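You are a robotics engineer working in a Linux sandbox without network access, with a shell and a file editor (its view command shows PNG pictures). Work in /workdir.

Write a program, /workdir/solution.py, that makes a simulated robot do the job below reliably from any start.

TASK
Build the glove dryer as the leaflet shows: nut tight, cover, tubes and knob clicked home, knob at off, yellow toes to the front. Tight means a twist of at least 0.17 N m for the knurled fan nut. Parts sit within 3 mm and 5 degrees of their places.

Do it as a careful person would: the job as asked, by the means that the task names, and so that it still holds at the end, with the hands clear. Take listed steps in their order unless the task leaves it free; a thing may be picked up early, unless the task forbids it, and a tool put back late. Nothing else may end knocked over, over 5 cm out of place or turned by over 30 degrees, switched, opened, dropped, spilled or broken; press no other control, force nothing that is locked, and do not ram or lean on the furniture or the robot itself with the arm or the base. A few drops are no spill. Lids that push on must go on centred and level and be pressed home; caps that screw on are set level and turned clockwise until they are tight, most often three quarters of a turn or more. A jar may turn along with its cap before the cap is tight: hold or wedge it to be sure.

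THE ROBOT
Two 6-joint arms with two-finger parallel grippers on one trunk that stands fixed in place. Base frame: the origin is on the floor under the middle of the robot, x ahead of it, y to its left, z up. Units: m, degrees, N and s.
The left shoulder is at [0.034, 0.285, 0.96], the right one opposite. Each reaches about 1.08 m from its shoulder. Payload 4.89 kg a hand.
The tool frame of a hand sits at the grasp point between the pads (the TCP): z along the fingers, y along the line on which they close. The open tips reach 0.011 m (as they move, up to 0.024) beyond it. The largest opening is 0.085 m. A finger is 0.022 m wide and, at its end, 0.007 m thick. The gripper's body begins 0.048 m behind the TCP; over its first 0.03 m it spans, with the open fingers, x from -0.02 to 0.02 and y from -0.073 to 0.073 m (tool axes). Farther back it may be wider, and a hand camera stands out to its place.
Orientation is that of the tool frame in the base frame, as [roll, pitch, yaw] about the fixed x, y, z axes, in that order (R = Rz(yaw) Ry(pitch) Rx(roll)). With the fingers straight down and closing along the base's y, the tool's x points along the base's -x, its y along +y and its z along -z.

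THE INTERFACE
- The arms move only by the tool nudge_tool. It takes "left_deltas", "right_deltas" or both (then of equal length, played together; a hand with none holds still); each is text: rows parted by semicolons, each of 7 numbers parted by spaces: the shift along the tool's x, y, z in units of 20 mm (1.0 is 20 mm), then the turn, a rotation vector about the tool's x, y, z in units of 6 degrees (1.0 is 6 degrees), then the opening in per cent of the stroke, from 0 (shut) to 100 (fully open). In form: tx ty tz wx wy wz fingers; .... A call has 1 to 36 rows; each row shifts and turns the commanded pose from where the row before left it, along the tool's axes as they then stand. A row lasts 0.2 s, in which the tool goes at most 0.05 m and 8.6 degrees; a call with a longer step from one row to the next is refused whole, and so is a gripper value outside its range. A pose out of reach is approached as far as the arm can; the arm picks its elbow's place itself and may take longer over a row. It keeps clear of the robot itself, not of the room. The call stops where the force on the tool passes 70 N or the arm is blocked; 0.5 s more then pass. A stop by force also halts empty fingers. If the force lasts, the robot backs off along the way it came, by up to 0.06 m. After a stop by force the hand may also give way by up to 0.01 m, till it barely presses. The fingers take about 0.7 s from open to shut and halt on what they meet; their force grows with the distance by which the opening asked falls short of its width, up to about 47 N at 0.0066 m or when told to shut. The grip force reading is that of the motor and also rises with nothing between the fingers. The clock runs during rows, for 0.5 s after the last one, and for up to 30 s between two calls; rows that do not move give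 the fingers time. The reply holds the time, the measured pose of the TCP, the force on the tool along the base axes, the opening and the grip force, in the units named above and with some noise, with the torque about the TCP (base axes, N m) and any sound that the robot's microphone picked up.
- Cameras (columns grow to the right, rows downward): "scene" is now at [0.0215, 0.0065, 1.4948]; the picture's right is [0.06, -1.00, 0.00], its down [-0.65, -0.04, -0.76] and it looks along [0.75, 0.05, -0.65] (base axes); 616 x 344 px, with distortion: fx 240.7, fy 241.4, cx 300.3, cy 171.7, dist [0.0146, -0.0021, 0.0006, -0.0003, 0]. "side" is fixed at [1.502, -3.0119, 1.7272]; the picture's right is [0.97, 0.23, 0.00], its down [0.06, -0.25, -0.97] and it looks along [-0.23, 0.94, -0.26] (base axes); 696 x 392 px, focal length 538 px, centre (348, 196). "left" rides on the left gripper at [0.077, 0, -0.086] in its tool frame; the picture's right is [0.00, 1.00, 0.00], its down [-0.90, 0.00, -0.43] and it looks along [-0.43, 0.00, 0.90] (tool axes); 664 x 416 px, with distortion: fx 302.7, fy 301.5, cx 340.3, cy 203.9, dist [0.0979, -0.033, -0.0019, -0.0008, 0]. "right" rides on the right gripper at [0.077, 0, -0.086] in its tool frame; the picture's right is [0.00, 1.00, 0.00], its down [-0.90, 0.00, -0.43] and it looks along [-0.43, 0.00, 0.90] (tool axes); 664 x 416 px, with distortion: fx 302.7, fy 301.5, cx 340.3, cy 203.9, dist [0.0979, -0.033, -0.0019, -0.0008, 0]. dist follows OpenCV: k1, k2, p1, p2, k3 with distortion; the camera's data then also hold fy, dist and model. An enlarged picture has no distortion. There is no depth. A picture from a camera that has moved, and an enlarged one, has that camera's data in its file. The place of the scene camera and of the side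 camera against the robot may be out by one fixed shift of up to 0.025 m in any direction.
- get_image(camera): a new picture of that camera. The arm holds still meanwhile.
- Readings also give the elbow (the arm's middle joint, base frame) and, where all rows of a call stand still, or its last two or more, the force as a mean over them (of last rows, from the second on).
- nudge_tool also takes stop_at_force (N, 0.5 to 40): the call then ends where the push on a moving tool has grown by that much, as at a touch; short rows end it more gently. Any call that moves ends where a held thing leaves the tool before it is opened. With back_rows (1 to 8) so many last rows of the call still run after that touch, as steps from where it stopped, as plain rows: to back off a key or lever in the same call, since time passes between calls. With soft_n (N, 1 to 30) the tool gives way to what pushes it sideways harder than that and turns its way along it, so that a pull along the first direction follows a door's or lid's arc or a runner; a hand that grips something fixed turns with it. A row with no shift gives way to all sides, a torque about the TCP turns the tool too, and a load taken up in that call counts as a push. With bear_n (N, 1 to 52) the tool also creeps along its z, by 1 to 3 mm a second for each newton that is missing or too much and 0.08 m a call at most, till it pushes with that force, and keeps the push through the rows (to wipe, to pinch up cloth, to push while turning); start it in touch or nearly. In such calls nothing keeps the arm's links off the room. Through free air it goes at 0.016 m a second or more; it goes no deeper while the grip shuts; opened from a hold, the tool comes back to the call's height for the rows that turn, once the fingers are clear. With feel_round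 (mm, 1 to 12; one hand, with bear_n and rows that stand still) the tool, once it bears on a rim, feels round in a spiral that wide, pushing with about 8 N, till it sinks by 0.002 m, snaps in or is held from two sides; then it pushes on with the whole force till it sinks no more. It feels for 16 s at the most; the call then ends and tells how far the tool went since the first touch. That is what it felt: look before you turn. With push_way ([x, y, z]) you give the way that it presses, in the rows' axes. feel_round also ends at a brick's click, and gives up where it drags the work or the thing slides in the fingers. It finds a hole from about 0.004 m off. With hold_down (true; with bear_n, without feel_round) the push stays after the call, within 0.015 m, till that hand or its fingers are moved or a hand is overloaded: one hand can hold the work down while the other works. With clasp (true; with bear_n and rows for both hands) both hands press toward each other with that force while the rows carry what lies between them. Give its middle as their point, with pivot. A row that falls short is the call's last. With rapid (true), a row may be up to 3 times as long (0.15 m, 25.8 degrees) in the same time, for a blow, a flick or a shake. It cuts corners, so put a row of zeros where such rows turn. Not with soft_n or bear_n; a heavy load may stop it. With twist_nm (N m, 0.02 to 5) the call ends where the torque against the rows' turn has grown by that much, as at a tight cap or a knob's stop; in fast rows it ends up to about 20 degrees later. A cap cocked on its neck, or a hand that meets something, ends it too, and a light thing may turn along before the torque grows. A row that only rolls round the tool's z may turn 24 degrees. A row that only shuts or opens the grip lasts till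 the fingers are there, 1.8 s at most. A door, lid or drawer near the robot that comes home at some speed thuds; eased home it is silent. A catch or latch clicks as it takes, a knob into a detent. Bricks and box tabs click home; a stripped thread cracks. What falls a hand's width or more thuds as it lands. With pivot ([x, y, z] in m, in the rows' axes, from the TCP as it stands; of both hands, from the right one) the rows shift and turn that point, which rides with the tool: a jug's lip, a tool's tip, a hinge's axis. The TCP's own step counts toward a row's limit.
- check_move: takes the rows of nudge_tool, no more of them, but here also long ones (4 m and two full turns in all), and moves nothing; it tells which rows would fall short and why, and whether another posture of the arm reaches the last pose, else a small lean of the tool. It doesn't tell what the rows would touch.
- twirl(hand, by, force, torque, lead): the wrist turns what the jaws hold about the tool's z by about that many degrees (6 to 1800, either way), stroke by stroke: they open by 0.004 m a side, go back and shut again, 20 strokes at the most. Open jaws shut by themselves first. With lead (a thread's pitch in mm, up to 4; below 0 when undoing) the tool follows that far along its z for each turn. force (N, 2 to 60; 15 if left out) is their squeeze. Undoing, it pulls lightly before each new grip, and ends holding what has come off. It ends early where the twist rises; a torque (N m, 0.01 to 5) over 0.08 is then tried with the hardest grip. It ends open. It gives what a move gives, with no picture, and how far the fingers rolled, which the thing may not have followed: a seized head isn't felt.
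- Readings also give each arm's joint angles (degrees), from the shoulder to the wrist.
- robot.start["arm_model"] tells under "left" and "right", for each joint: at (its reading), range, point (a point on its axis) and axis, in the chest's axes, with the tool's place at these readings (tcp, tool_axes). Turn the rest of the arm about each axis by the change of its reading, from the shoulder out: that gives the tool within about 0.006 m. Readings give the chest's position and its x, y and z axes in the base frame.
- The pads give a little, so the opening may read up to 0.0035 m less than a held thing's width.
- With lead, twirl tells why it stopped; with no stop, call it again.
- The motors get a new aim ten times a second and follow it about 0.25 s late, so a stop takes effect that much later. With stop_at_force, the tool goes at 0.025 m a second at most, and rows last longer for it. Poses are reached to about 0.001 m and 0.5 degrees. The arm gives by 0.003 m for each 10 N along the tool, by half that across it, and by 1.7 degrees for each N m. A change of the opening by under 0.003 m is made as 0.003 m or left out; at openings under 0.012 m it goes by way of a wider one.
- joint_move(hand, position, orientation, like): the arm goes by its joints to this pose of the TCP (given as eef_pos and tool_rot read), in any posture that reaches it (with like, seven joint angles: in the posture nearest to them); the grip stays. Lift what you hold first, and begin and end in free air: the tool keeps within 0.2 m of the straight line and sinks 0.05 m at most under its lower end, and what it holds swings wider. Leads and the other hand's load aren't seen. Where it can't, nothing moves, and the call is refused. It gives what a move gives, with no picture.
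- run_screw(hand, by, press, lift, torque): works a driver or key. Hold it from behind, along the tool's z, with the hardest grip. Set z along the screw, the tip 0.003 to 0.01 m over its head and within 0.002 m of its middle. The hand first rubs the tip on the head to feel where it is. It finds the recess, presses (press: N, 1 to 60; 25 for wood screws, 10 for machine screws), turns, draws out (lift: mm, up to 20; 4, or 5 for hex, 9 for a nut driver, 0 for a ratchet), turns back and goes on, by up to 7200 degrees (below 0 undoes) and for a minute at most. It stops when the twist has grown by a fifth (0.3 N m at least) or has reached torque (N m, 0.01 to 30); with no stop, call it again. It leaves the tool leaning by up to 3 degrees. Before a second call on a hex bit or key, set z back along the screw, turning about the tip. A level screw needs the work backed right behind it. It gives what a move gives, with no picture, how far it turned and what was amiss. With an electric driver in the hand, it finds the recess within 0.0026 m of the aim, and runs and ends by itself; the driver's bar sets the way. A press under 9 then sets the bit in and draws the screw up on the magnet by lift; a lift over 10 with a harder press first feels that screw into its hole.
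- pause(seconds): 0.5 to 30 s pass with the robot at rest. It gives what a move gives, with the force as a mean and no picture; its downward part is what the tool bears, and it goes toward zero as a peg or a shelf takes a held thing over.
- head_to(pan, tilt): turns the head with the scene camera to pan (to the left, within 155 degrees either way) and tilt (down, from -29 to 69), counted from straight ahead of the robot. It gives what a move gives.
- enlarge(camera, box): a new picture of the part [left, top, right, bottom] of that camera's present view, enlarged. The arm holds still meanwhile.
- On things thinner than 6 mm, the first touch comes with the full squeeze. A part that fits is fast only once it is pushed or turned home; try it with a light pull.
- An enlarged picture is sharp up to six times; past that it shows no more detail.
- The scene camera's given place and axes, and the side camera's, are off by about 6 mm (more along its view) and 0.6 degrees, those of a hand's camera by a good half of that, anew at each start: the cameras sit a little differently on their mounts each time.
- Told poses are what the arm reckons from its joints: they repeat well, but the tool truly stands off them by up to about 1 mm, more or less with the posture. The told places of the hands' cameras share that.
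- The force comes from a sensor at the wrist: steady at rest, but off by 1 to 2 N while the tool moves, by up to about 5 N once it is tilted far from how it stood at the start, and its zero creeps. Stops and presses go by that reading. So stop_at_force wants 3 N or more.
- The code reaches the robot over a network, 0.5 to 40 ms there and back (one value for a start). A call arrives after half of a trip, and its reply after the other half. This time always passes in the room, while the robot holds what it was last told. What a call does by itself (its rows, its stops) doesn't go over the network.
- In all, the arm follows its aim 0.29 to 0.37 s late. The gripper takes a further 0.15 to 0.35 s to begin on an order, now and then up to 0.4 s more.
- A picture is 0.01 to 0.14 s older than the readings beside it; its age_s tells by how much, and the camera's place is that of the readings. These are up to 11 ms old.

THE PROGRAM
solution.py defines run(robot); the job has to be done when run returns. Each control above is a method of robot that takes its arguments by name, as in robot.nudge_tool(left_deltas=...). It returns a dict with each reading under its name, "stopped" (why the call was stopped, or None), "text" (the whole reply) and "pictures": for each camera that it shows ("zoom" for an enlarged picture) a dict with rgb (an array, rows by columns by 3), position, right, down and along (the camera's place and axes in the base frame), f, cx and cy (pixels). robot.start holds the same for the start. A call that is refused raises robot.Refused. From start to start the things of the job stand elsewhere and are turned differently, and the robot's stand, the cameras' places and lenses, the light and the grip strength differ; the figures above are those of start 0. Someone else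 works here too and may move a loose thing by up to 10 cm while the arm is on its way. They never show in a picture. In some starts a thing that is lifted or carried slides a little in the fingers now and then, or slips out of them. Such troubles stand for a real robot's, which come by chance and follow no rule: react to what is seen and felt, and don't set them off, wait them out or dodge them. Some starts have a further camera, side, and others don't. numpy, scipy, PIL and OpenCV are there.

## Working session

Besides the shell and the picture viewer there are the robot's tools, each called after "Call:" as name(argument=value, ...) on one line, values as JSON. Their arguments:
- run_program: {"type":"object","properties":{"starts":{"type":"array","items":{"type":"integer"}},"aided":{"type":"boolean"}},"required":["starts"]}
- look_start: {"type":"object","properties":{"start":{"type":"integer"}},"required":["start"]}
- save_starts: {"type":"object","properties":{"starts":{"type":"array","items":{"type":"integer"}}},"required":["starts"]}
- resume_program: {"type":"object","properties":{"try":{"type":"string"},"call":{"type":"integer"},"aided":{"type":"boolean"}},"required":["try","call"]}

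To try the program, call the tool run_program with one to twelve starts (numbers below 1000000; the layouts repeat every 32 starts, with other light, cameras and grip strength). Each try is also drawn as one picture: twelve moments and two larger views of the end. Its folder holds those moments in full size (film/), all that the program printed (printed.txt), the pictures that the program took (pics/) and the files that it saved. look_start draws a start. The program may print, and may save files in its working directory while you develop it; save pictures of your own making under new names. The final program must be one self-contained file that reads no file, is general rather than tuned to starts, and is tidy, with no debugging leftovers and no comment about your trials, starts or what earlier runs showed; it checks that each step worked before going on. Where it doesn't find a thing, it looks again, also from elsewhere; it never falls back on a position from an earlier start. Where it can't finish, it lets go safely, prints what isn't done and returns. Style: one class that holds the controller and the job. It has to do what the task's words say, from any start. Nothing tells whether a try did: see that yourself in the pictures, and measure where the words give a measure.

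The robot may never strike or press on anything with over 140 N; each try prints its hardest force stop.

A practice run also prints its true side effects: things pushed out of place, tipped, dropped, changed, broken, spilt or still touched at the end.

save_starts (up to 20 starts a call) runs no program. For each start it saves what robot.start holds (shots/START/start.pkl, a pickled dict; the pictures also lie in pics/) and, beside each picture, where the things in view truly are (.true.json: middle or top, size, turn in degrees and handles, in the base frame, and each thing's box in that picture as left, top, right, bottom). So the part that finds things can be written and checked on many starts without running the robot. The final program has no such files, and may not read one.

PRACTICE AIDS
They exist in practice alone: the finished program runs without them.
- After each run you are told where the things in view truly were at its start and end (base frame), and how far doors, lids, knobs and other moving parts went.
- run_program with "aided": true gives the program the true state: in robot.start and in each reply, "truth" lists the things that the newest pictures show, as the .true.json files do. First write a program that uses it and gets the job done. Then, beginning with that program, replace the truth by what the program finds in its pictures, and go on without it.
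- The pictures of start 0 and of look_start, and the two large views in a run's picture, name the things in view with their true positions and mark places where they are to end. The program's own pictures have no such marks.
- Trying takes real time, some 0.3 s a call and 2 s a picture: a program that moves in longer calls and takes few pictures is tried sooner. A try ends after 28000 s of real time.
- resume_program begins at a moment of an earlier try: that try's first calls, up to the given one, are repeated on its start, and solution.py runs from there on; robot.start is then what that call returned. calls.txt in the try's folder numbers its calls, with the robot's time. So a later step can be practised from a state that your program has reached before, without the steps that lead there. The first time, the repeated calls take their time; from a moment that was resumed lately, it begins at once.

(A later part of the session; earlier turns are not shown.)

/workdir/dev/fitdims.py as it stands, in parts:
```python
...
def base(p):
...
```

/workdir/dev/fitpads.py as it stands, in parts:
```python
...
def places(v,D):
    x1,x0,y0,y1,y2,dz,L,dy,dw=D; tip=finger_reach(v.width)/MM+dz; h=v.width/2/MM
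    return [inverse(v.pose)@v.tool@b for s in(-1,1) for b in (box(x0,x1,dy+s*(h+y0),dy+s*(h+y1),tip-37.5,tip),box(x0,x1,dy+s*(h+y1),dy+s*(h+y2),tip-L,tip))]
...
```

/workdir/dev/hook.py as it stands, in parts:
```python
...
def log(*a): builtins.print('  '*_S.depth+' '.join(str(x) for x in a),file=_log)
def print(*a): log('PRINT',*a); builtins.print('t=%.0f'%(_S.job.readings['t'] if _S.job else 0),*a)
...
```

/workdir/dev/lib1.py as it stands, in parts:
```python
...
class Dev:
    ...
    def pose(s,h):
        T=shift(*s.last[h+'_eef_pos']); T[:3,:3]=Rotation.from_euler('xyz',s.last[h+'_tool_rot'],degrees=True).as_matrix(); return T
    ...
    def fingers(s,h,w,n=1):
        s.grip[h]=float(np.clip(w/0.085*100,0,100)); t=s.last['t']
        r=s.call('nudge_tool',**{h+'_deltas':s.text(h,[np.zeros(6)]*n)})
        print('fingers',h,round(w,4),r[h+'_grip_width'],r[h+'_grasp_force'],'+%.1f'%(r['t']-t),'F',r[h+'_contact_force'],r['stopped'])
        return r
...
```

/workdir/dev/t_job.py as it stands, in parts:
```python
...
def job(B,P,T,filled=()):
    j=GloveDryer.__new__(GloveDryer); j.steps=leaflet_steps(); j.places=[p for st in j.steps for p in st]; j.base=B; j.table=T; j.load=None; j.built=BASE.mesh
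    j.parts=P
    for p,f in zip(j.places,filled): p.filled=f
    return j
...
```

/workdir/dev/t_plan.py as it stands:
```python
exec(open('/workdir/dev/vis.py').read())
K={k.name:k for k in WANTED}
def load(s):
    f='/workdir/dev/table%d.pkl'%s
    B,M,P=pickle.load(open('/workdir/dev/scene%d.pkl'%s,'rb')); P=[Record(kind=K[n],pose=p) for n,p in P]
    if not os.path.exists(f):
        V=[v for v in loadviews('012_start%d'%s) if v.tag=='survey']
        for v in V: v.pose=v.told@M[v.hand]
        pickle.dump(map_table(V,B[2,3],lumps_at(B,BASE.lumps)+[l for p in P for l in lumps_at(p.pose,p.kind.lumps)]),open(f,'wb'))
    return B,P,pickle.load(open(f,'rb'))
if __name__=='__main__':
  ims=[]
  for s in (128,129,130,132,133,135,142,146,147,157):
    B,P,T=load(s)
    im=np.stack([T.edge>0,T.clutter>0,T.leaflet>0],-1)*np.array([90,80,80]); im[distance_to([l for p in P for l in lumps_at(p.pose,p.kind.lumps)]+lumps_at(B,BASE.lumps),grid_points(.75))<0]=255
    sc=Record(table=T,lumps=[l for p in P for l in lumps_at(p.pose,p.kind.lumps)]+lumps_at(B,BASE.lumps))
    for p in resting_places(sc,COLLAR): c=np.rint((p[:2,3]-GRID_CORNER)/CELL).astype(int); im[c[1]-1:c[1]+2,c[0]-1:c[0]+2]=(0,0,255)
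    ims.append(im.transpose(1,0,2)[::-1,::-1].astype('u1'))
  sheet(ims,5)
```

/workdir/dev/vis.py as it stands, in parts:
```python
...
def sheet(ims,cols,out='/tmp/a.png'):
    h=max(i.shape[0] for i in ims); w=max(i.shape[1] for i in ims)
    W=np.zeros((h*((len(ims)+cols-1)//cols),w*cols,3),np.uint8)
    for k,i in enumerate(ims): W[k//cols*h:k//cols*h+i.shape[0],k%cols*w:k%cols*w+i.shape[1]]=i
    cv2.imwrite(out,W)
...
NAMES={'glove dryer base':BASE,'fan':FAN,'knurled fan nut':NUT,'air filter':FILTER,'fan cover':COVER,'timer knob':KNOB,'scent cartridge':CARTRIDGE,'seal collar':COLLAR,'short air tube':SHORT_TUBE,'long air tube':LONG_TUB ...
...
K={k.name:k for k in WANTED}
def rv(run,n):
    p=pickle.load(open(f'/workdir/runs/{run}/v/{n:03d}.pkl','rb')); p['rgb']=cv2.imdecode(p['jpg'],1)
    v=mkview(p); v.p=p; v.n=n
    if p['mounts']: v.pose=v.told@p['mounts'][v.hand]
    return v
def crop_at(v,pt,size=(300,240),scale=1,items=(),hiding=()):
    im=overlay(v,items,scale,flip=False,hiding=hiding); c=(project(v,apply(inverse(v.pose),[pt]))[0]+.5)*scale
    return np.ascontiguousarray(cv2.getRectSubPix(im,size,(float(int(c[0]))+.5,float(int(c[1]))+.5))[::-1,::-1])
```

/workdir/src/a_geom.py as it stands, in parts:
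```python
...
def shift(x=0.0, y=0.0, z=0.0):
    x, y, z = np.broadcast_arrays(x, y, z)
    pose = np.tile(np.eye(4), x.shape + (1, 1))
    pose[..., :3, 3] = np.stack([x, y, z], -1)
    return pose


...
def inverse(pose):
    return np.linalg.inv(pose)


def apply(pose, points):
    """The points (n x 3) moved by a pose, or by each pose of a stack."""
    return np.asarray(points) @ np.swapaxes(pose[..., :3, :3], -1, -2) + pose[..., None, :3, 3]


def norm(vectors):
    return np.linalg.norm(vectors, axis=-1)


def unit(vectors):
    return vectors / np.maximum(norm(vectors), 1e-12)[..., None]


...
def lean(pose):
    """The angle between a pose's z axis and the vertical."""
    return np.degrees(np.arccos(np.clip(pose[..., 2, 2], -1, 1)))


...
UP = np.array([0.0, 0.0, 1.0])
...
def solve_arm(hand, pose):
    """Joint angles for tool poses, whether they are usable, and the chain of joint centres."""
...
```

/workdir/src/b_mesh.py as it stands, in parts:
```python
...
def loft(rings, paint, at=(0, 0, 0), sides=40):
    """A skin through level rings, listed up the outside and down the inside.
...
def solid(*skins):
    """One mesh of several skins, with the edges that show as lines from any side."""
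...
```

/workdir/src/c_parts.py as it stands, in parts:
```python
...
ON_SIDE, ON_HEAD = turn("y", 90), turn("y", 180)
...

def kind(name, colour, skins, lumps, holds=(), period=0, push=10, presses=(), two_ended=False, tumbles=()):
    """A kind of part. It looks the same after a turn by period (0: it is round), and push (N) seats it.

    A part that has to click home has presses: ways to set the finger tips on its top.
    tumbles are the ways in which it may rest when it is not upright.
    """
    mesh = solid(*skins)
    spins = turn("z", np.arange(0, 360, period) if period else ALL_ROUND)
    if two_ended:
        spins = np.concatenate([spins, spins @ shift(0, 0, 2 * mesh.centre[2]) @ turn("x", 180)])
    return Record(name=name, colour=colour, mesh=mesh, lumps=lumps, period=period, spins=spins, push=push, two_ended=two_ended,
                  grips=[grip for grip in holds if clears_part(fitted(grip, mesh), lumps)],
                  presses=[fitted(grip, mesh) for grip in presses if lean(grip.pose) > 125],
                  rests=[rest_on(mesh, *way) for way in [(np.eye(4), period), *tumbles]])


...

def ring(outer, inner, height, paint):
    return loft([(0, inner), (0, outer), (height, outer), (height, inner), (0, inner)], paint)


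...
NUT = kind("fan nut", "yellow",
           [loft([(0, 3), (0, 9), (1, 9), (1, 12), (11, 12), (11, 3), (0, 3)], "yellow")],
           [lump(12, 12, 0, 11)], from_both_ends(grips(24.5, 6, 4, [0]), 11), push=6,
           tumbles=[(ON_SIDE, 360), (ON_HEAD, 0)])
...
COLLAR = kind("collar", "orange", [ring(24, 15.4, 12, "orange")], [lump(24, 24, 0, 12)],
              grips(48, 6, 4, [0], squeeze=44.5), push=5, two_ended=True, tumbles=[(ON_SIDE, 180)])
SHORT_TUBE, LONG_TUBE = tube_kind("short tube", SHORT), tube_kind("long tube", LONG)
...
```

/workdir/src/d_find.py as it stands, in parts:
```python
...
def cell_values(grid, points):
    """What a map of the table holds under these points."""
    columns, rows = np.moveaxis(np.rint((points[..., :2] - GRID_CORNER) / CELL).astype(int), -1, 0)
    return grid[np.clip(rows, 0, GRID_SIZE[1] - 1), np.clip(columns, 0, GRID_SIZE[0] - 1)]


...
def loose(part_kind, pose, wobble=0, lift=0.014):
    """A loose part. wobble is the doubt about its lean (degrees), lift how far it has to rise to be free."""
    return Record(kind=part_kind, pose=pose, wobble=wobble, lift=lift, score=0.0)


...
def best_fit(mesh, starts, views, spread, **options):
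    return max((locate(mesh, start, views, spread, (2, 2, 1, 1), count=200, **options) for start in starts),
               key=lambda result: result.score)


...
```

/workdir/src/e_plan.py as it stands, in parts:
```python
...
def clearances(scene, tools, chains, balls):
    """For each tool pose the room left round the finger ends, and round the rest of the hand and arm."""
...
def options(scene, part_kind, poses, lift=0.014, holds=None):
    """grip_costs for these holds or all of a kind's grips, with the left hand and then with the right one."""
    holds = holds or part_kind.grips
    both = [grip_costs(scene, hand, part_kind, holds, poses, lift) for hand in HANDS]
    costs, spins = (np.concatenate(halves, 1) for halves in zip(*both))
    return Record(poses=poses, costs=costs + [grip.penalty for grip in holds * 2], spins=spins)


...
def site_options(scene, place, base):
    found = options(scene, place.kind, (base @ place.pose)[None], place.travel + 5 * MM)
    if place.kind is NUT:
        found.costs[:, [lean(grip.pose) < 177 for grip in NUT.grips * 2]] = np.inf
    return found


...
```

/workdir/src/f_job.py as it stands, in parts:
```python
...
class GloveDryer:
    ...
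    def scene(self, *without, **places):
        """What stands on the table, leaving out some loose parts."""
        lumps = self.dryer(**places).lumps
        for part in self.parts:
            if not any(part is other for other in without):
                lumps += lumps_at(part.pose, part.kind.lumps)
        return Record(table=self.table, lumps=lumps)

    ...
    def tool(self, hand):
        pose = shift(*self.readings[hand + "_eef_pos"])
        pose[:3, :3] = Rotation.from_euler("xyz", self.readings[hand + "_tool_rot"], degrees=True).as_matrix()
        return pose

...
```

```bash
cd /workdir && cat > dev/t_hand.py <<'EOF'
exec(open('/workdir/dev/vis.py').read())
import re
def tv(v,k,pose):
    c=apply(pose,[k.mesh.centre])[0]; m=[t for t in (v.truth or []) if NAMES.get(t['name']) is k]
    if not m: return None
    t=min(m,key=lambda t:norm(c-t['centre'])); d=(c-t['centre'])*1e3
    return d if norm(d)<50 else None
rows=[]
for run in sys.argv[1:]:
    for f in sorted(glob.glob(f'/workdir/runs/{run}/v/[0-9]*.pkl')):
        p=pickle.load(open(f,'rb'))
        if not p['load']: continue
        v=rv(run,int(f[-7:-4])); k=K[p['load'][0]]; pose=v.tool@p['load'][1]
        mesh, pinch = getattr(k,'mesh_in_hand',k.mesh), v.tool @ shift(0, 0, 0.015)
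        across = unit(np.cross(pinch[:3, 1], UP)); frame = pinch.copy(); frame[:3, :3] = np.stack([across, np.cross(UP, across), UP], -1)
        slides = shift(0, 0, -np.arange(0, min(0.04, 1.6 * mesh.centre[2]), 0.006)) @ pose
        a = best_fit(mesh, [pose], [v], [1.2, 0.5, 0, 0.3, 0.3, 0.3, 3], frame=frame)
        b = best_fit(mesh, slides, [v], [0.7, 0.5, 3, 0.3, 2, 0.3, 3], frame=frame)
        ch = inverse(frame) @ b.pose @ inverse(pose) @ frame
        d0,da=tv(v,k,pose),tv(v,k,a.pose)
        if k is COLLAR or b.score>a.score+.01 or a.score<.45 or (d0 is not None and norm(d0)>2.5):
            print(run[-3:],v.n,k.name[:6],'tilt %.0f firm %.2f m%.2f slid %.2f dz %.1f lean %.1f'%(180-lean(v.tool),a.score,a.match,b.score,ch[2,3]*1e3,lean(ch)),'prior',None if d0 is None else d0.round(1),'firm',None if da is None else da.round(1))
EOF
python3 - <<'EOF'
import re
p='/workdir/src/c_parts.py'; s=open(p).read()
s=s.replace('''def kind(name, colour, skins, lumps, holds=(), period=0, push=10, presses=(), two_ended=False, tumbles=()):''','''def kind(name, colour, skins, lumps, holds=(), period=0, push=10, presses=(), two_ended=False, tumbles=(), squashed=()):''')
s=s.replace('''    tumbles are the ways in which it may rest when it is not upright.
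''','''    tumbles are the ways in which it may rest when it is not upright; squashed is a soft part's shape in the fingers.
''')
s=s.replace('''two_ended=two_ended,
                  grips=''','''two_ended=two_ended,
                  mesh_in_hand=solid(*squashed) if squashed else mesh,
                  grips=''')
s=s.replace('''def ring(outer, inner, height, paint):
    return loft([(0, inner), (0, outer), (height, outer), (height, inner), (0, inner)], paint)''','''def ring(outer, inner, height, paint, oval=0.0):
    rings = [(0, inner), (0, outer), (height, outer), (height, inner), (0, inner)]
    return loft([(at, radius + oval, radius - oval, 0) for at, radius in rings], paint)''')
s=s.replace('''grips(48, 6, 4, [0], squeeze=44.5), push=5, two_ended=True, tumbles=[(ON_SIDE, 180)])''','''grips(48, 6.5, 4, [0], squeeze=44.5), push=5, two_ended=True, tumbles=[(ON_SIDE, 180)],
              squashed=[ring(24, 15.4, 12, "orange", oval=1.4)])''')
open(p,'w').write(s)
EOF
time python3 dev/t_hand.py 016_start129 016_start131 016_start133 016_start134 016_start142 016_start157
```

```text
129 45 fan tilt 20 firm 0.66 m0.99 slid 0.67 dz -0.8 lean 0.2 prior [ 2.  -0.5 -0.4] firm [ 1.  -0.3 -0.4]
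129 54 cover tilt 10 firm 0.45 m0.80 slid 0.46 dz 1.9 lean 0.8 prior [-0.3  1.  -0.2] firm [ 0.7  1.7 -0.2]
129 57 cartri tilt 20 firm 0.61 m0.79 slid 0.64 dz 1.3 lean 1.6 prior [ 0.2  0.7 -1.2] firm [ 1.7  1.  -1.2]
129 60 knob tilt 0 firm 0.64 m0.91 slid 0.73 dz 1.1 lean 2.5 prior [-0.3  0.8 -0.6] firm [ 0.2  0.8 -0.6]
129 64 collar tilt 20 firm 0.32 m0.76 slid 0.46 dz -4.8 lean 3.8 prior [0.1 1.2 5.6] firm [-2.1  2.5  5.6]
129 67 collar tilt 10 firm 0.50 m0.91 slid 0.53 dz 1.8 lean 1.8 prior [-0.4  1.3 -0.4] firm [ 1.4  1.9 -0.4]
129 70 collar tilt 20 firm 0.45 m0.88 slid 0.47 dz 0.9 lean 1.9 prior [ 0.6  0.5 -0.9] firm [ 1.4 -0.4 -0.9]
129 71 collar tilt 16 firm 0.35 m0.80 slid 0.46 dz 0.6 lean 5.2 prior [ 1.1  1.2 -0.4] firm [ 1.2  2.3 -0.4]
129 73 collar tilt 20 firm 0.47 m0.88 slid 0.48 dz 1.8 lean 1.6 prior [-0.3  1.1 -0.3] firm [ 1.5 -0.6 -0.3]
129 74 collar tilt 16 firm 0.27 m0.70 slid 0.44 dz 0.2 lean 5.2 prior [-0.1  0.3 -0.2] firm [-0.7 -0.1 -0.2]
129 109 collar tilt 20 firm 0.48 m0.88 slid 0.49 dz 1.6 lean 1.7 prior [-0.   0.7 -0.5] firm [ 1.4 -0.7 -0.5]
129 110 collar tilt 16 firm 0.31 m0.77 slid 0.48 dz 0.3 lean 5.2 prior [ 0.1  0.8 -0.4] firm [-0.7  0.8 -0.4]
129 112 collar tilt 20 firm 0.51 m0.86 slid 0.49 dz 1.5 lean 0.6 prior [ 0.6  1.6 -1. ] firm [ 2.   0.1 -1. ]
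129 113 collar tilt 15 firm 0.35 m0.76 slid 0.51 dz 0.4 lean 5.2 prior [-0.1  0.5 -0.4] firm [ 0.3  0.4 -0.4]
129 115 collar tilt 20 firm 0.47 m0.90 slid 0.50 dz 1.8 lean 1.8 prior [ 0.7  1.1 -1.1] firm [ 2.4 -0.7 -1.1]
129 116 collar tilt 16 firm 0.28 m0.74 slid 0.45 dz 0.0 lean 5.1 prior [0.3 0.1 0.8] firm [-0.9  0.2  0.8]
129 118 collar tilt 20 firm 0.45 m0.82 slid 0.45 dz 1.7 lean 1.4 prior [ 0.1  1.3 -0.5] firm [ 1.5 -0.4 -0.5]
129 119 collar tilt 16 firm 0.33 m0.83 slid 0.47 dz -0.1 lean 5.1 prior [0.1 0.9 0. ] firm [-0.2  1.   0. ]
129 121 collar tilt 20 firm 0.48 m0.89 slid 0.49 dz 1.9 lean 1.9 prior [ 0.5  1.3 -1.5] firm [ 2.3 -0.4 -1.5]
129 122 collar tilt 16 firm 0.30 m0.77 slid 0.48 dz 0.5 lean 5.2 prior [ 0.3  1.  -0.4] firm [-0.1  0.9 -0.4]
129 124 collar tilt 20 firm 0.49 m0.89 slid 0.49 dz 2.5 lean 1.2 prior [-0.4  1.2 -1. ] firm [ 1.9 -1.2 -1. ]
129 125 collar tilt 16 firm 0.31 m0.76 slid 0.47 dz -0.2 lean 5.3 prior [0.1 0.3 0.6] firm [-1.3  0.   0.6]
129 127 collar tilt 20 firm 0.51 m0.85 slid 0.51 dz 1.6 lean 0.9 prior [ 0.3  1.5 -0.8] firm [ 1.9  0.  -0.8]
129 128 collar tilt 16 firm 0.36 m0.79 slid 0.51 dz 0.4 lean 5.1 prior [0.1 0.8 0. ] firm [0.4 1.5 0. ]
129 130 collar tilt 20 firm 0.48 m0.88 slid 0.49 dz 1.8 lean 2.0 prior [ 0.6  0.9 -0.6] firm [ 2.2 -0.9 -0.6]
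129 131 collar tilt 16 firm 0.33 m0.84 slid 0.47 dz 0.3 lean 5.2 prior [0.4 0.2 0.6] firm [0.4 0.5 0.6]
131 84 filter tilt 30 firm 0.44 m0.92 slid 0.71 dz -2.8 lean 1.7 prior [ 2.5 -2.1  2.3] firm [-0.3 -1.   2.3]
131 87 cover tilt 0 firm 0.41 m0.68 slid 0.41 dz 0.8 lean 0.1 prior [-0.1 -0.6 -0.9] firm [ 0.2 -0.4 -0.9]
131 90 cartri tilt 10 firm 0.65 m0.89 slid 0.71 dz 1.1 lean 2.2 prior [ 0.6 -0.6 -0.3] firm [ 1.8 -0.6 -0.3]
131 93 knob tilt 0 firm 0.64 m0.91 slid 0.69 dz 0.9 lean 2.4 prior [0.5 0.4 0.1] firm [1.1 0.6 0.1]
131 96 collar tilt 10 firm 0.60 m0.93 slid 0.60 dz 0.3 lean 1.1 prior [ 0.6 -0.2  0.2] firm [1.1 0.  0.2]
131 194 collar tilt 10 firm 0.45 m0.70 slid 0.47 dz 0.5 lean 1.4 prior [-0.3 -0.2 -0.8] firm [-0.4 -0.4 -0.8]
131 197 collar tilt 20 firm 0.59 m0.87 slid 0.59 dz 1.5 lean 0.9 prior [ 0.4 -0.3 -1. ] firm [ 1.7  1.3 -1. ]
133 45 fan tilt 30 firm 0.75 m0.97 slid 0.77 dz -0.2 lean 0.1 prior [-1.6  0.7  0.3] firm [-1.8  0.6  0.3]
133 48 fan nu tilt 0 firm 0.73 m0.83 slid 0.75 dz 0.1 lean 0.5 prior [-0.   0.1  0.8] firm [0.  0.2 0.8]
133 57 cartri tilt 10 firm 0.61 m0.91 slid 0.71 dz 1.5 lean 3.3 prior [-0.5  0.2  0.6] firm [0.1 0.2 0.6]
133 60 knob tilt 0 firm 0.62 m0.94 slid 0.68 dz -1.0 lean 2.7 prior [0.8 0.9 0.7] firm [-0.2  1.2  0.7]
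133 63 collar tilt 20 firm 0.47 m0.65 slid 0.48 dz -1.9 lean 0.1 prior [0.6 1.1 0.7] firm [0.4 1.1 0.7]
133 66 collar tilt 20 firm 0.50 m0.89 slid 0.53 dz 1.0 lean 1.9 prior [ 0.1 -0.1 -0.2] firm [ 0.8  1.  -0.1]
133 69 collar tilt 10 firm 0.52 m0.81 slid 0.53 dz 0.5 lean 1.8 prior [-0.7 -0.2 -0.1] firm [-0.3 -1.3 -0.1]
133 105 collar tilt 20 firm 0.56 m0.83 slid 0.56 dz 0.5 lean 0.7 prior [-1.6  0.4  0.6] firm [-1.  -0.1  0.6]
133 107 collar tilt 0 firm 0.53 m0.84 slid 0.53 dz 0.3 lean 1.8 prior [-0.5  0.1  0.8] firm [-0.2  0.3  0.8]
133 121 short  tilt 50 firm 0.66 m0.89 slid 0.79 dz -0.7 lean 1.1 prior None firm None
133 127 glove  tilt 0 firm 0.62 m0.73 slid 0.63 dz -2.9 lean 1.4 prior [ 0.8 -0.1  0.2] firm [ 0.9 -0.5  0.2]
134 45 fan tilt 0 firm 0.75 m0.98 slid 0.77 dz 0.2 lean 1.4 prior [-0.2  0.6 -0.8] firm [ 0.3  0.6 -0.8]
134 54 cover tilt 0 firm 0.47 m0.81 slid 0.49 dz -0.2 lean 1.0 prior [-0.1  0.7 -0.3] firm [ 0.1  0.8 -0.3]
134 57 knob tilt 10 firm 0.71 m0.97 slid 0.80 dz 0.7 lean 2.6 prior [-0.3  0.3 -0.6] firm [-0.6  0.  -0.6]
134 61 cartri tilt 10 firm 0.60 m0.68 slid 0.62 dz 0.9 lean 0.2 prior [-0.6  1.8 -1.2] firm [-0.2  2.3 -1.2]
134 64 collar tilt 20 firm 0.63 m0.96 slid 0.66 dz 0.8 lean 1.3 prior [-0.1  0.6 -0.5] firm [ 1.   1.1 -0.4]
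134 100 collar tilt 10 firm 0.52 m0.78 slid 0.51 dz 1.5 lean 1.1 prior [ 0.9  0.7 -0.2] firm [ 2.  -0.5 -0.2]
134 136 collar tilt 20 firm 0.46 m0.84 slid 0.46 dz 1.8 lean 1.6 prior [ 0.2  0.4 -0.2] firm [ 2.4 -0.2 -0.2]
134 139 collar tilt 20 firm 0.49 m0.96 slid 0.52 dz 1.0 lean 1.4 prior [ 0.7  0.3 -0.8] firm [ 1.6 -0.6 -0.8]
134 141 collar tilt 0 firm 0.53 m0.84 slid 0.54 dz 0.5 lean 1.0 prior [ 0.3  0.4 -0.5] firm [ 1.1  0.7 -0.5]
134 147 short  tilt 30 firm 0.48 m0.74 slid 0.55 dz 1.3 lean 0.2 prior None firm None
134 152 long t tilt 40 firm 0.66 m0.92 slid 0.68 dz 1.4 lean 0.9 prior None firm None
134 155 long t tilt 50 firm 0.60 m0.79 slid 0.62 dz -8.3 lean 0.2 prior [ 1.   0.3 -3.7] firm [-0.1  1.6 -3.7]
134 158 glove  tilt 30 firm 0.67 m0.95 slid 0.71 dz -13.4 lean 0.1 prior [ 0.1  0.5 -0.7] firm [ 0.2  0.2 -0.7]
134 168 boot n tilt 30 firm 0.74 m0.84 slid 0.78 dz -1.2 lean 0.3 prior [1.4 1.1 0. ] firm [0.6 1.1 0.1]
142 45 fan tilt 40 firm 0.78 m0.98 slid 0.80 dz -2.8 lean 0.1 prior [ 0.6  0.1 -1.3] firm [ 1.6  1.5 -1.3]
142 119 cover tilt 10 firm 0.36 m0.81 slid 0.38 dz -0.7 lean 1.3 prior [-1.3 -0.8 -0.9] firm [-1.  -0.7 -0.9]
142 122 knob tilt 20 firm 0.55 m0.84 slid 0.58 dz 0.5 lean 1.9 prior [ 0.7 -0.6 -1.6] firm [ 1.2 -0.9 -1.5]
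142 126 cartri tilt 0 firm 0.59 m1.00 slid 0.62 dz -0.2 lean 1.7 prior [ 0.1 -0.7 -0.8] firm [-0.5 -0.5 -0.8]
142 129 collar tilt 30 firm 0.66 m0.94 slid 0.65 dz 0.6 lean 0.7 prior [ 0.5 -0.8 -1.3] firm [ 1.7 -0.  -1.3]
142 132 collar tilt 10 firm 0.52 m0.88 slid 0.52 dz 1.2 lean 1.1 prior [-0.2 -0.5 -0.4] firm [ 1.  -0.5 -0.4]
142 135 collar tilt 10 firm 0.49 m0.86 slid 0.54 dz 0.2 lean 1.8 prior [1.  0.6 0.5] firm [0.9 0.2 0.5]
142 138 collar tilt 0 firm 0.49 m0.94 slid 0.50 dz 0.4 lean 1.0 prior [ 1.4 -0.2 -1.2] firm [ 1.9 -0.8 -1.2]
142 140 collar tilt 0 firm 0.56 m0.91 slid 0.56 dz 0.2 lean 1.4 prior [-0.4 -0.1 -1.3] firm [-0.2  0.7 -1.3]
142 143 short  tilt 50 firm 0.70 m0.94 slid 0.73 dz -0.6 lean 0.3 prior None firm None
142 146 short  tilt 0 firm 0.61 m0.98 slid 0.63 dz 0.5 lean 1.0 prior None firm None
142 151 long t tilt 10 firm 0.59 m0.91 slid 0.61 dz -0.7 lean 0.7 prior None firm None
142 154 long t tilt 50 firm 0.78 m0.89 slid 0.81 dz -0.8 lean 0.8 prior [ 2.6 -1.1 -0.1] firm [ 2.1 -0.4 -0.1]
142 163 boot n tilt 10 firm 0.74 m0.75 slid 0.76 dz -0.9 lean 0.3 prior [-1.4 -0.3 -1.5] firm [-1.7 -0.1 -1.5]
142 166 boot n tilt 0 firm 0.77 m0.88 slid 0.78 dz -2.2 lean 0.2 prior [-1.2 -0.8 -0.8] firm [-0.6  0.4 -0.8]
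157 54 cover tilt 10 firm 0.39 m0.77 slid 0.44 dz 1.4 lean 2.0 prior [ 0.5  1.1 -0. ] firm [ 0.5  0.9 -0. ]
157 57 knob tilt 10 firm 0.63 m0.96 slid 0.75 dz 1.9 lean 2.8 prior [0.  0.8 0.4] firm [-1.   0.2  0.4]
157 60 cartri tilt 0 firm 0.66 m1.00 slid 0.73 dz 0.9 lean 1.8 prior [-0.1  0.2 -0. ] firm [ 0.1 -0.1 -0. ]
157 63 collar tilt 30 firm 0.47 m0.79 slid 0.46 dz 0.3 lean 0.4 prior [-0.5  0.7  0.3] firm [-1.   1.2  0.3]
157 163 collar tilt 10 firm 0.53 m0.91 slid 0.55 dz 0.4 lean 1.5 prior [ 1.9 -0.6 -0. ] firm [ 2.4 -1.3 -0. ]
157 165 collar tilt 20 firm 0.51 m0.86 slid 0.54 dz 1.3 lean 1.5 prior [ 0.9  0.7 -0.5] firm [ 2.6  1.4 -0.5]
157 168 collar tilt 40 firm 0.51 m0.81 slid 0.50 dz -1.5 lean 0.5 prior [-0.1  0.7 -0.4] firm [ 0.9  1.1 -0.4]
real	0m9.137s
user	0m8.328s
sys	0m0.438s
```

```bash
cd /workdir && cat > /tmp/t.py <<'EOF'
exec(open('/workdir/dev/t_hand.py').read().split('rows=[]')[0])
import collections
R=collections.defaultdict(list); ims=[]
for run in sys.argv[1:]:
    for f in sorted(glob.glob(f'/workdir/runs/{run}/v/[0-9]*.pkl')):
        p=pickle.load(open(f,'rb'))
        if not p['load']: continue
        v=rv(run,int(f[-7:-4])); k=K[p['load'][0]]; pose=v.tool@p['load'][1]
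        if k is COLLAR and run.endswith('129') and v.n>70: continue
        mesh, pinch = k.mesh_in_hand, v.tool @ shift(0, 0, 0.015)
        across = unit(np.cross(pinch[:3, 1], UP)); frame = pinch.copy(); frame[:3, :3] = np.stack([across, np.cross(UP, across), UP], -1)
        a = best_fit(mesh, [pose], [v], [1.2, 0.5, 0, 0.3, 0.3, 0.3, 3], frame=frame)
        d0,da=tv(v,k,pose),tv(v,k,a.pose)
        if d0 is not None and abs(d0[2])<3: R[k.name].append(np.r_[d0@frame[:3,:2],da@frame[:3,:2]])
        if k is COLLAR and len(ims)<6 and v.n%2: ims.append(crop_at(v,pose[:3,3],(440,360),2,[(mesh,a.pose)]))
for n,r in R.items(): r=np.array(r); print(n,len(r),'mean',r.mean(0).round(1),'sd',r.std(0).round(1))
sheet(ims,3)
EOF
python3 /tmp/t.py 016_start129 016_start131 016_start133 016_start134 016_start142 016_start157
```

```text
fan 6 mean [ 0.2  0.1  0.3 -0.2] sd [1.1 0.5 1.  0.9]
fan nut 6 mean [-0.   0.4  0.5  0.5] sd [0.5 0.4 0.6 0.5]
filter 6 mean [1.1 0.3 1.3 0. ] sd [1.1 0.7 0.9 0.8]
cover 6 mean [-0.2  0.3  0.2  0.3] sd [0.6 0.7 0.7 0.7]
cartridge 6 mean [0.3 0.1 0.9 0.1] sd [0.6 0.6 1.  0.6]
knob 6 mean [0.3 0.2 0.6 0.2] sd [0.6 0.5 0.4 0.8]
collar 24 mean [0.2 0.1 1.1 0. ] sd [0.7 0.6 1.  0.8]
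long tube 2 mean [1.5 0.1 1.1 0.5] sd [1.3 0.4 0.9 0.3]
glove nozzle 7 mean [0.4 0.1 0.7 0. ] sd [0.5 0.4 0.5 0.5]
boot nozzle 8 mean [0.9 0.1 0.9 0.1] sd [0.7 0.5 0.6 0.7]
```

View /tmp/a.png

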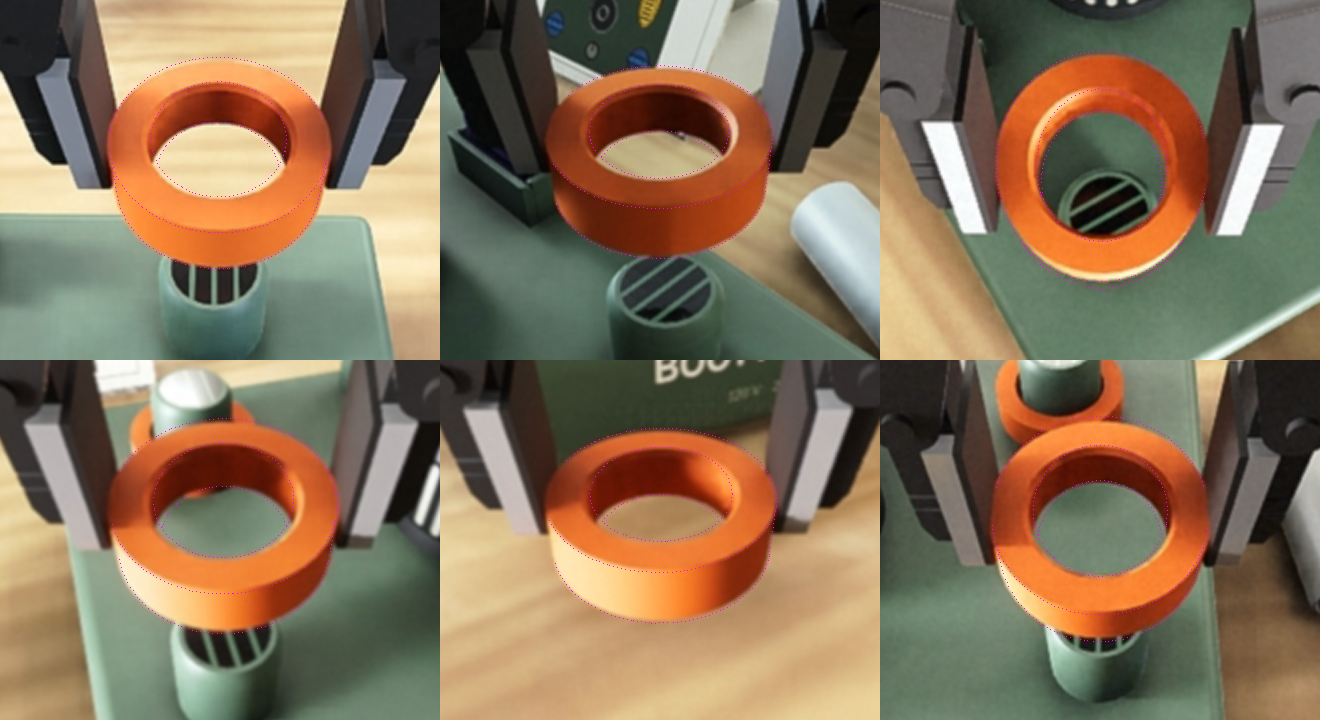

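```bash
cd /workdir && grep -h -B1 "AT knob" runs/016_start*/log.txt | cut -c1-190; cat > /tmp/t.py <<'EOF'
exec(open('/workdir/dev/vis.py').read())
import re
ims=[]
for run in ['016_start129','016_start133','016_start134','016_start142','016_start157','016_start131']:
    for m in list(re.finditer(r'AT knob \[(\d+)\]',open(f'/workdir/runs/{run}/log.txt').read()))[:1]:
        v=rv(run,int(m.group(1))); B=v.p['base']; pose=B@shift(0,-.068,.061)
        print(v.size,v.focal,180-lean(v.tool))
        ims.append(crop_at(v,(pose@shift(0,0,.01))[:3,3],(400,400),4,[]))
sheet(ims,3)
EOF
python3 /tmp/t.py
```

```text
    #178 t434  R6 <0.8216 -0.0779 0.8246 l180 h-164> w29.5/0.0 g42 F[6 1 3] {'bear_n': 3} 
  SEAT knob True miss [ 0.1  0.3 -4.4] tilt 0 fast True
--
  find_at_place() = fit(sup 0.77 match 0.90 seen 149 vals [-0.3  0.  -0.3 -0.1  0.9 -2.5  2.4] beside 0.3 above -0.3 lean 0.9 turned -2.5) 
    AT knob [61] est-true [ 1.   1.4 -0.8] yaw 0.4
--
  find_at_place() = fit(sup 0.79 match 0.91 seen 146 vals [-0.3  0.  -0.2 -0.2  0.9 -0.9  2.5] beside 0.3 above -0.2 lean 0.9 turned -0.9) 
    AT knob [62] est-true [ 0.7  1.3 -0.8] yaw -0.0
--
    #222 t460  R6 <0.8018 -0.1756 0.8299 l180 h180> w30.8/0.0 g48 F[2 1 4] {'bear_n': 3} 
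  SEAT knob True miss [-0.   0.2  0. ] tilt 0 fast True
--
  find_at_place() = fit(sup 0.77 match 0.80 seen 151 vals [-0.3  0.2 -0.2 -0.1  1.2 -1.4  2.7] beside 0.4 above -0.2 lean 1.2 turned -1.4) 
    AT knob [94] est-true [ 1.1  0.  -0.5] yaw -0.5
--
    #173 t409  R6 <0.8243 -0.1538 0.8298 l180 h-168> w29.9/0.0 g36 F[2 0 4] {'bear_n': 3} 
  SEAT knob True miss [-0.5  0.   0.1] tilt 0 fast True
--
  find_at_place() = fit(sup 0.81 match 0.94 seen 147 vals [-0.3  0.2 -0.3 -0.3  1.  -1.3  2.3] beside 0.4 above -0.3 lean 1.1 turned -1.3) 
    AT knob [61] est-true [ 0.8  0.6 -0. ] yaw -1.3
--
  find_at_place() = fit(sup 0.83 match 0.93 seen 679 vals [-0.4 -0.2  1.  -0.2  1.1 -0.9  2. ] beside 0.4 above 1.0 lean 1.1 turned -0.9) 
    AT knob [148, 147, 156, 144, 143, 160] est-true [0.4 0.5 1.2] yaw -0.7
--
    #157 t380  R6 <0.9512 -0.1935 0.8301 l170 h-31> w29.7/0.0 g44 F[3 2 2] {'bear_n': 3} 
  SEAT knob True miss [-0.6  0.1 -0.6] tilt 10 fast True
--
  find_at_place() = fit(sup 0.80 match 0.89 seen 156 vals [ 0.2  0.   0.7 -1.1 -0.1 -1.1  2.1] beside 0.2 above 0.7 lean 1.1 turned 4.9) 
    AT knob [58] est-true [-0.3  0.2  0.1] yaw 2.3
--
  find_at_place() = fit(sup 0.76 match 0.90 seen 140 vals [0.1 0.3 1.1 0.4 1.  3.6 1.1] beside 0.3 above 1.1 lean 1.0 turned -2.4) 
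    AT knob [59] est-true [-0.2  0.8  0.5] yaw -0.1
--
  find_at_place() = fit(sup 0.78 match 0.87 seen 442 vals [-0.6  0.1  1.1 -0.6  0.9  4.6  2.1] beside 0.6 above 1.1 lean 1.1 turned -1.4) 
    AT knob [187, 186, 182, 191, 195, 184] est-true [-0.8  0.2  0.6] yaw 1.5
--
    #255 t453  R6 <0.9922 -0.1477 0.8263 l159 h176> w30.8/0.0 g38 F[2 2 3] {'bear_n': 3} 
  SEAT knob True miss [ 1.3  0.  -5.3] tilt 20 fast True
--
  find_at_place() = fit(sup 0.69 match 0.90 seen 74 vals [ 0.   0.5  0.5 -0.1  0.2  2.1  0.4] beside 0.5 above 0.5 lean 0.2 turned 2.1) 
    AT knob [123] est-true [-0.3 -0.6 -0.4] yaw 2.5
--
  find_at_place() = fit(sup 0.67 match 0.94 seen 85 vals [0.1 0.4 0.5 0.2 0.2 4.1 0.2] beside 0.4 above 0.5 lean 0.3 turned -1.9) 
    AT knob [124] est-true [-0.5 -0.8 -0.4] yaw 0.5
--
  find_at_place() = fit(sup 0.74 match 0.83 seen 433 vals [-0.3 -0.2  0.8 -0.   0.5  1.6  0.5] beside 0.4 above 0.8 lean 0.5 turned -4.4) 
    AT knob [185, 184, 181, 180, 189, 182] est-true [-1.2 -0.5 -0.1] yaw -2.1
--
  find_at_place() = fit(sup 0.71 match 0.83 seen 407 vals [-0.5 -0.3  1.5  0.2  0.3  1.9  1.4] beside 0.6 above 1.5 lean 0.4 turned -4.1) 
    AT knob [217, 221, 214, 225, 213, 212] est-true [-1.3 -0.5  0.6] yaw -1.8
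--
  find_at_place() = fit(sup 0.75 match 0.80 seen 416 vals [-0.3 -0.1  1.  -0.2  0.5  2.1  0.7] beside 0.4 above 1.0 lean 0.5 turned -3.9) 
    AT knob [249, 248, 244, 253, 252, 246] est-true [-1.4 -0.2  0.1] yaw -1.6
--
    #153 t364  R6 <0.9392 -0.1432 0.8301 l170 h72> w29.6/0.0 g48 F[6 3 2] {'bear_n': 3} 
  SEAT knob True miss [-0.5 -0.1 -0.6] tilt 10 fast True
--
  find_at_place() = fit(sup 0.75 match 0.97 seen 155 vals [0.2 0.3 0.2 0.2 0.3 1.  2.8] beside 0.4 above 0.2 lean 0.4 turned 1.0) 
    AT knob [58] est-true [-0.9  0.5 -0. ] yaw -0.9
[664 415] 311.9 0.5099017024400609
[664 415] 311.9 0.4123103655467162
[664 415] 311.9 10.099999999999937
[664 415] 311.9 20.69999999999999
[664 415] 311.9 10.212117966254738
[664 415] 311.9 0.5099017024407715
```

View /tmp/a.png

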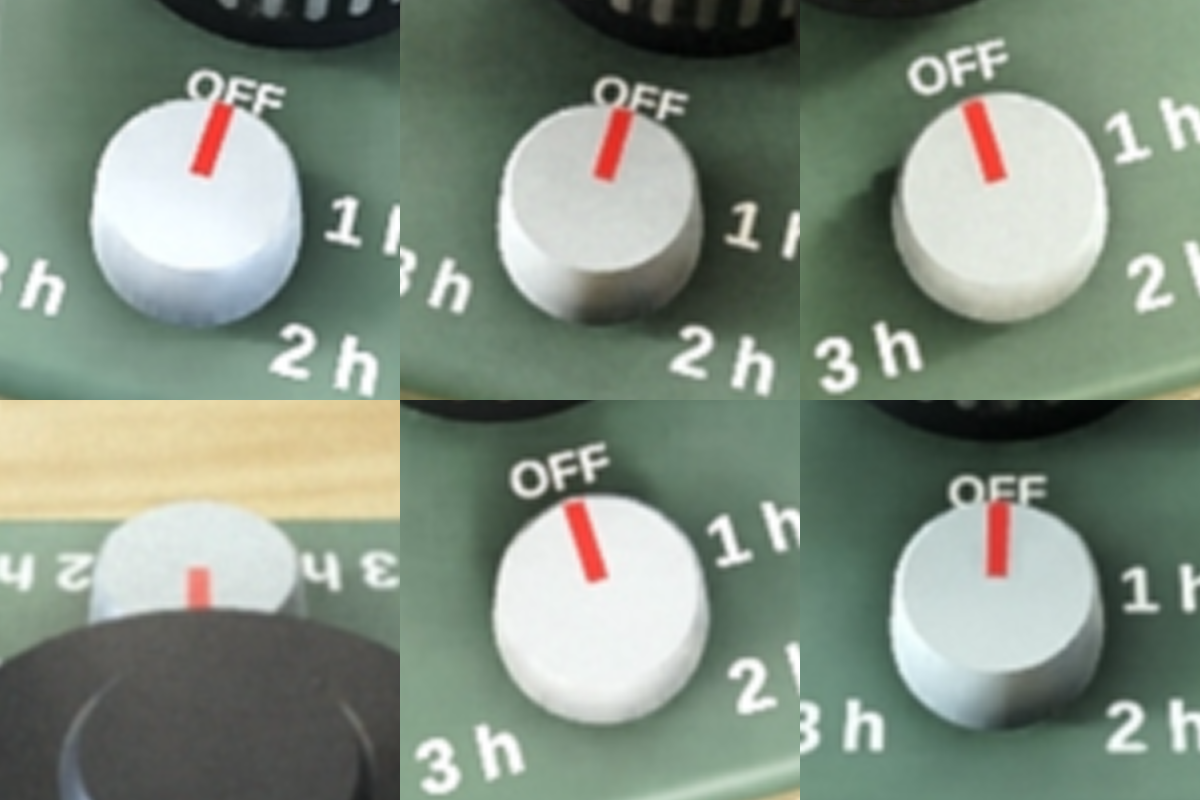

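```bash
cd /workdir && grep -n "PRINT\|next_move\|^ *base <\|SEAT" runs/016_start142/log.txt | head -14 | cut -c1-250; ls runs/016_start142/v/state* | head -5; cat > /tmp/t.py <<'EOF'
exec(open('/workdir/dev/t_job.py').read().rsplit("if __name__",1)[0])
for f in sorted(glob.glob('/workdir/runs/016_start142/v/state*.pkl'))[1:4]:
    d=pickle.load(open(f,'rb')); T=pickle.load(open('/workdir/runs/016_start142/v/'+d['tablefile'],'rb'))
    j=job(d['base'],[loose(K[n],p) for n,p in d['parts']],T,d['filled']); pl=j.places[1]; part=[p for p in j.parts if p.kind is NUT][0]
    print(f[-8:],d['base'][:3,3],site_options(j.scene(),pl,j.base).costs.min(),options(j.scene(part),NUT,part.pose[None]).costs.min())
    g=[g for g in NUT.grips if lean(g.pose)>177][0]
    t=j.base@pl.pose@NUT.spins@g.pose
    for lift in (0,.016,g.clear): print(lift,solve_arm('right',shift(0,0,lift)@t)[0][0])
EOF
python3 /tmp/t.py
```

```text
39:  base <0.9255 -0.1431 0.7391 l0 h86> est-true [-0.5 -0.1 -0.9] yaw 0.4 parts 18 of 18
58:next_move([[fan <0.0000 0.0000 0.0650 l0 h0>]]) = MOVE(fan left <0.9909 0.0695 0.7391 l0 h120> tool<0.9869 0.0764 0.7644 l140 h-60> w42 -> <0.9255 -0.1431 0.8041 l0 h131> tool<0.9202 -0.1371 0.8294 l140 h-49> cost 5.5 site) 
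88:  SEAT fan True miss [-0.2 -0.3  0.1] tilt 40 fast False
119:PRINT trying again, as no fan nut can be brought to its place
138:  base <0.9254 -0.1429 0.7391 l0 h86> est-true [-0.6  0.1 -0.9] yaw 0.3 parts 17 of 17
156:PRINT trying again, as no fan nut can be brought to its place
171:  base <0.9252 -0.1428 0.7391 l0 h86> est-true [-0.8  0.2 -0.9] yaw 0.3 parts 17 of 17
189:next_move([[fan nut <0.0000 0.0000 0.0830 l0 h0>]]) = MOVE(fan nut right <0.6451 -0.0387 0.7391 l0 h15> tool<0.6451 -0.0387 0.7652 l180 h-165> w24 -> <0.9252 -0.1428 0.8221 l0 h11> tool<0.9252 -0.1428 0.8482 l180 h-169> cost 4.2 site) 
220:  SEAT fan nut True miss [1.  0.1 0. ] tilt 0 fast True
229:next_move([[filter <0.0000 0.0000 0.0610 l0 h0>]]) = MOVE(filter right <0.6248 0.3174 0.7391 l0 h45> tool<0.6233 0.3160 0.7724 l170 h-135> w58 -> <0.9255 -0.1434 0.8001 l0 h11> tool<0.9236 -0.1438 0.8334 l170 h-169> cost 2.7 site) 
258:  SEAT filter True miss [ 0.1 -0.  -0.1] tilt 10 fast False
267:next_move([[cover <0.0000 0.0000 0.0610 l0 h0>]]) = MOVE(cover right <0.7134 -0.2709 0.7391 l0 h-0> tool<0.7099 -0.2709 0.8119 l170 h-180> w24 -> <0.9255 -0.1435 0.8001 l0 h11> tool<0.9220 -0.1442 0.8729 l170 h-169> cost 2.7 site) 
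296:  SEAT cover True miss [-0.  -0.3 -0. ] tilt 10 fast True
304:next_move([[knob <0.0000 -0.0680 0.0610 l0 h0>] [cartridge <0.0000 0.0720 0.0610 l0 h0>]]) = MOVE(knob right <0.7596 -0.0684 0.7391 l0 h151> tool<0.7585 -0.0703 0.7702 l160 h-119> w30 -> <0.9936 -0.1478 0.8001 l0 h86> tool<0.9913 -0.1477 0.8312 l
runs/016_start142/v/state0061.pkl
runs/016_start142/v/state0095.pkl
runs/016_start142/v/state0138.pkl
runs/016_start142/v/state0178.pkl
runs/016_start142/v/state0198.pkl
0095.pkl [ 0.9261 -0.1435  0.7391] inf 0.34940191549763366
0 [  9.2276  73.5178  15.0491  88.5696  90.0016 -77.1865]
0.016 [  9.2276  73.9795  11.7645  85.7467  90.0016 -77.1865]
0.012729348689559855 [  9.2276  73.8355  12.538   86.3762  90.0016 -77.1865]
0138.pkl [ 0.9254 -0.1429  0.7391] inf 0.45591222012469107
0 [  9.2779  73.2824  15.5286  88.8133  90.0026 -77.0314]
0.016 [  9.2779  73.6834  12.3692  86.0549  90.0026 -77.0314]
0.012729348689559855 [  9.2779  73.5564  13.1076  86.6663  90.0026 -77.0314]
0178.pkl [ 0.9252 -0.1428  0.7391] 1.6457414055289823 0.0022840154444809958
0 [  9.2829  73.1853  15.7262  88.9121  90.0044 -77.0626]
0.016 [  9.2829  73.5628  12.6153  86.1786  90.0044 -77.0626]
0.012729348689559855 [  9.2829  73.4422  13.3403  86.7831  90.0044 -77.0626]
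```

```bash
cd /workdir && cat >> /tmp/t.py <<'EOF'
    j2=j.scene(); st=shift(0,0,.016)@t; jo,us,ch=solve_arm('right',st)
    print(us.sum(),[np.round(x[us].max()*1e3,1) for x in clearances(j2,st,ch,g.balls)], cell_values(T.leaflet,j.base[:3,3]))
    jo,us,ch=solve_arm('right',t); print([np.round(x[us].max()*1e3,1) for x in clearances(j2,t,ch,g.balls)])
    ims=globals().get('ims',[])+[np.dstack([(T.leaflet<0)*255,(T.clutter<0)*255,(T.edge<0)*120]).astype(np.uint8)]
sheet(ims,3)
EOF
python3 /tmp/t.py | grep -v "^0"
```

```text
23 [np.float64(23.0), np.float64(-29.8)] 0.328
[np.float64(8.3), np.float64(-26.5)]
23 [np.float64(23.0), np.float64(-27.7)] 0.324
[np.float64(8.3), np.float64(-24.8)]
23 [np.float64(23.0), np.float64(46.0)] 0.28453955
[np.float64(8.3), np.float64(31.8)]
```

View /tmp/a.png

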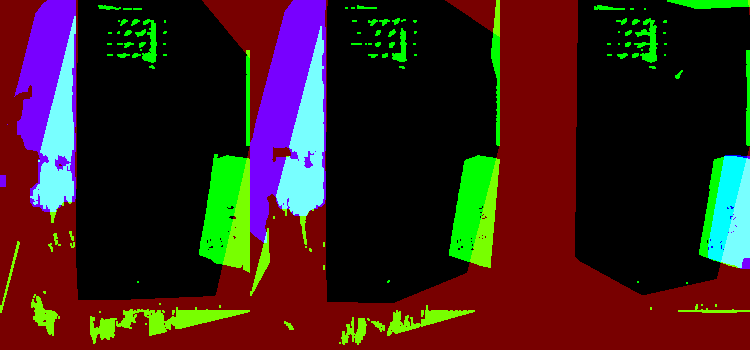

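```bash
cd /workdir && sed -n 120,175p runs/016_start142/log.txt | grep "^ *\[" | grep -i "tube" | cut -c1-160; sed -n 39,58p runs/016_start142/log.txt | grep -i tube | cut -c1-160;  sed -n 171,189p runs/016_start142/log.txt | grep -i tube | cut -c1-160
```

```text
     [long tube <0.9842 0.2622 0.7570 l90 h144>] 0.68 est-true [-0.5  0.1 -1. ] yaw -0.0
     [short tube <0.8312 0.2042 0.7570 l90 h-48>] 0.69 truth-
     [short tube <0.9262 0.2003 0.7570 l90 h-52>] 0.59 truth-
     [long tube <0.9752 -0.3632 0.7391 l0 h0>] 0.46 truth-
     [long tube <0.9835 0.2631 0.7570 l90 h75>] 0.64 est-true [-1.2  1.  -1. ] yaw -0.0
     [long tube <0.9838 0.2627 0.7570 l90 h-116>] 0.61 est-true [-1.1  0.6 -1. ] yaw -0.0
     [short tube <0.8307 0.2049 0.7570 l90 h-46>] 0.56 truth-
     [short tube <0.9258 0.2006 0.7570 l90 h-53>] 0.55 truth-
     [long tube <0.9752 -0.3633 0.7391 l0 h-0>] 0.46 truth-
     [long tube <0.9835 0.2631 0.7570 l90 h75>] 0.64 est-true [-1.2  1.  -1. ] yaw -0.0
     [short tube <0.9256 0.2010 0.7570 l90 h-50>] 0.63 truth-
     [short tube <0.8306 0.2052 0.7570 l90 h-44>] 0.62 truth-
     [long tube <0.9749 -0.3632 0.7391 l0 h0>] 0.49 truth-
```

```bash
cd /workdir && python3 - <<'EOF'
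import json,glob
for s in range(32):
    th={}
    for f in glob.glob(f'/workdir/shots/{s}/pics/*.true.json'):
        for t in json.load(open(f))['things']: th[(t['name'],tuple(t['centre']))]=t
    b=[t for t in th.values() if t['name']=='glove dryer base']
    print(s,b[0]['centre'][:2],b[0].get('yaw'),[(t['name'],t['centre'],t.get('yaw'),t['size']) for t in th.values() if 'leaf' in t['name'] or 'carton' in t['name'] or 'box' in t['name']][:2], set(t['name'] for t in th.values())-{'glove dryer base','fan','knurled fan nut','air filter','fan cover','timer knob','scent cartridge','seal collar','short air tube','long air tube','glove nozzle','boot nozzle'})
EOF
```

```text
0 [0.881, -0.188] -90.0 [] set()
1 [0.89, -0.078] -89.0 [] set()
2 [0.88, -0.215] -45.0 [] set()
3 [0.87, -0.175] -90.0 [] set()
4 [0.909, -0.158] -98.0 [] set()
5 [0.892, -0.157] -93.0 [] set()
6 [0.887, -0.176] 74.0 [] set()
7 [0.872, -0.173] -90.0 [] set()
8 [0.866, -0.182] 92.0 [] set()
9 [0.861, -0.204] 89.0 [] set()
10 [0.866, -0.127] -87.0 [] set()
11 [0.854, -0.208] -91.0 [] set()
12 [0.895, -0.173] -90.0 [] set()
13 [0.887, -0.153] -89.0 [] set()
14 [0.926, -0.143] 86.0 [] set()
15 [0.88, -0.178] -91.0 [] set()
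16 [0.898, -0.163] -91.0 [] set()
17 [0.883, -0.185] -93.0 [] set()
18 [0.867, -0.184] -95.0 [] set()
19 [0.888, -0.187] -86.0 [] set()
20 [0.871, -0.089] -94.0 [] set()
21 [0.903, -0.14] 101.0 [] set()
22 [0.881, -0.119] -90.0 [] set()
23 [0.87, -0.175] -90.0 [] set()
24 [0.895, -0.158] -87.0 [] set()
25 [0.918, -0.185] -85.0 [] set()
26 [0.867, -0.069] -93.0 [] set()
27 [0.897, -0.085] -103.0 [] set()
28 [0.856, -0.193] -93.0 [] set()
29 [0.937, -0.21] 177.0 [] set()
30 [0.908, -0.161] -81.0 [] set()
31 [0.87, -0.075] -90.0 [] set()
```

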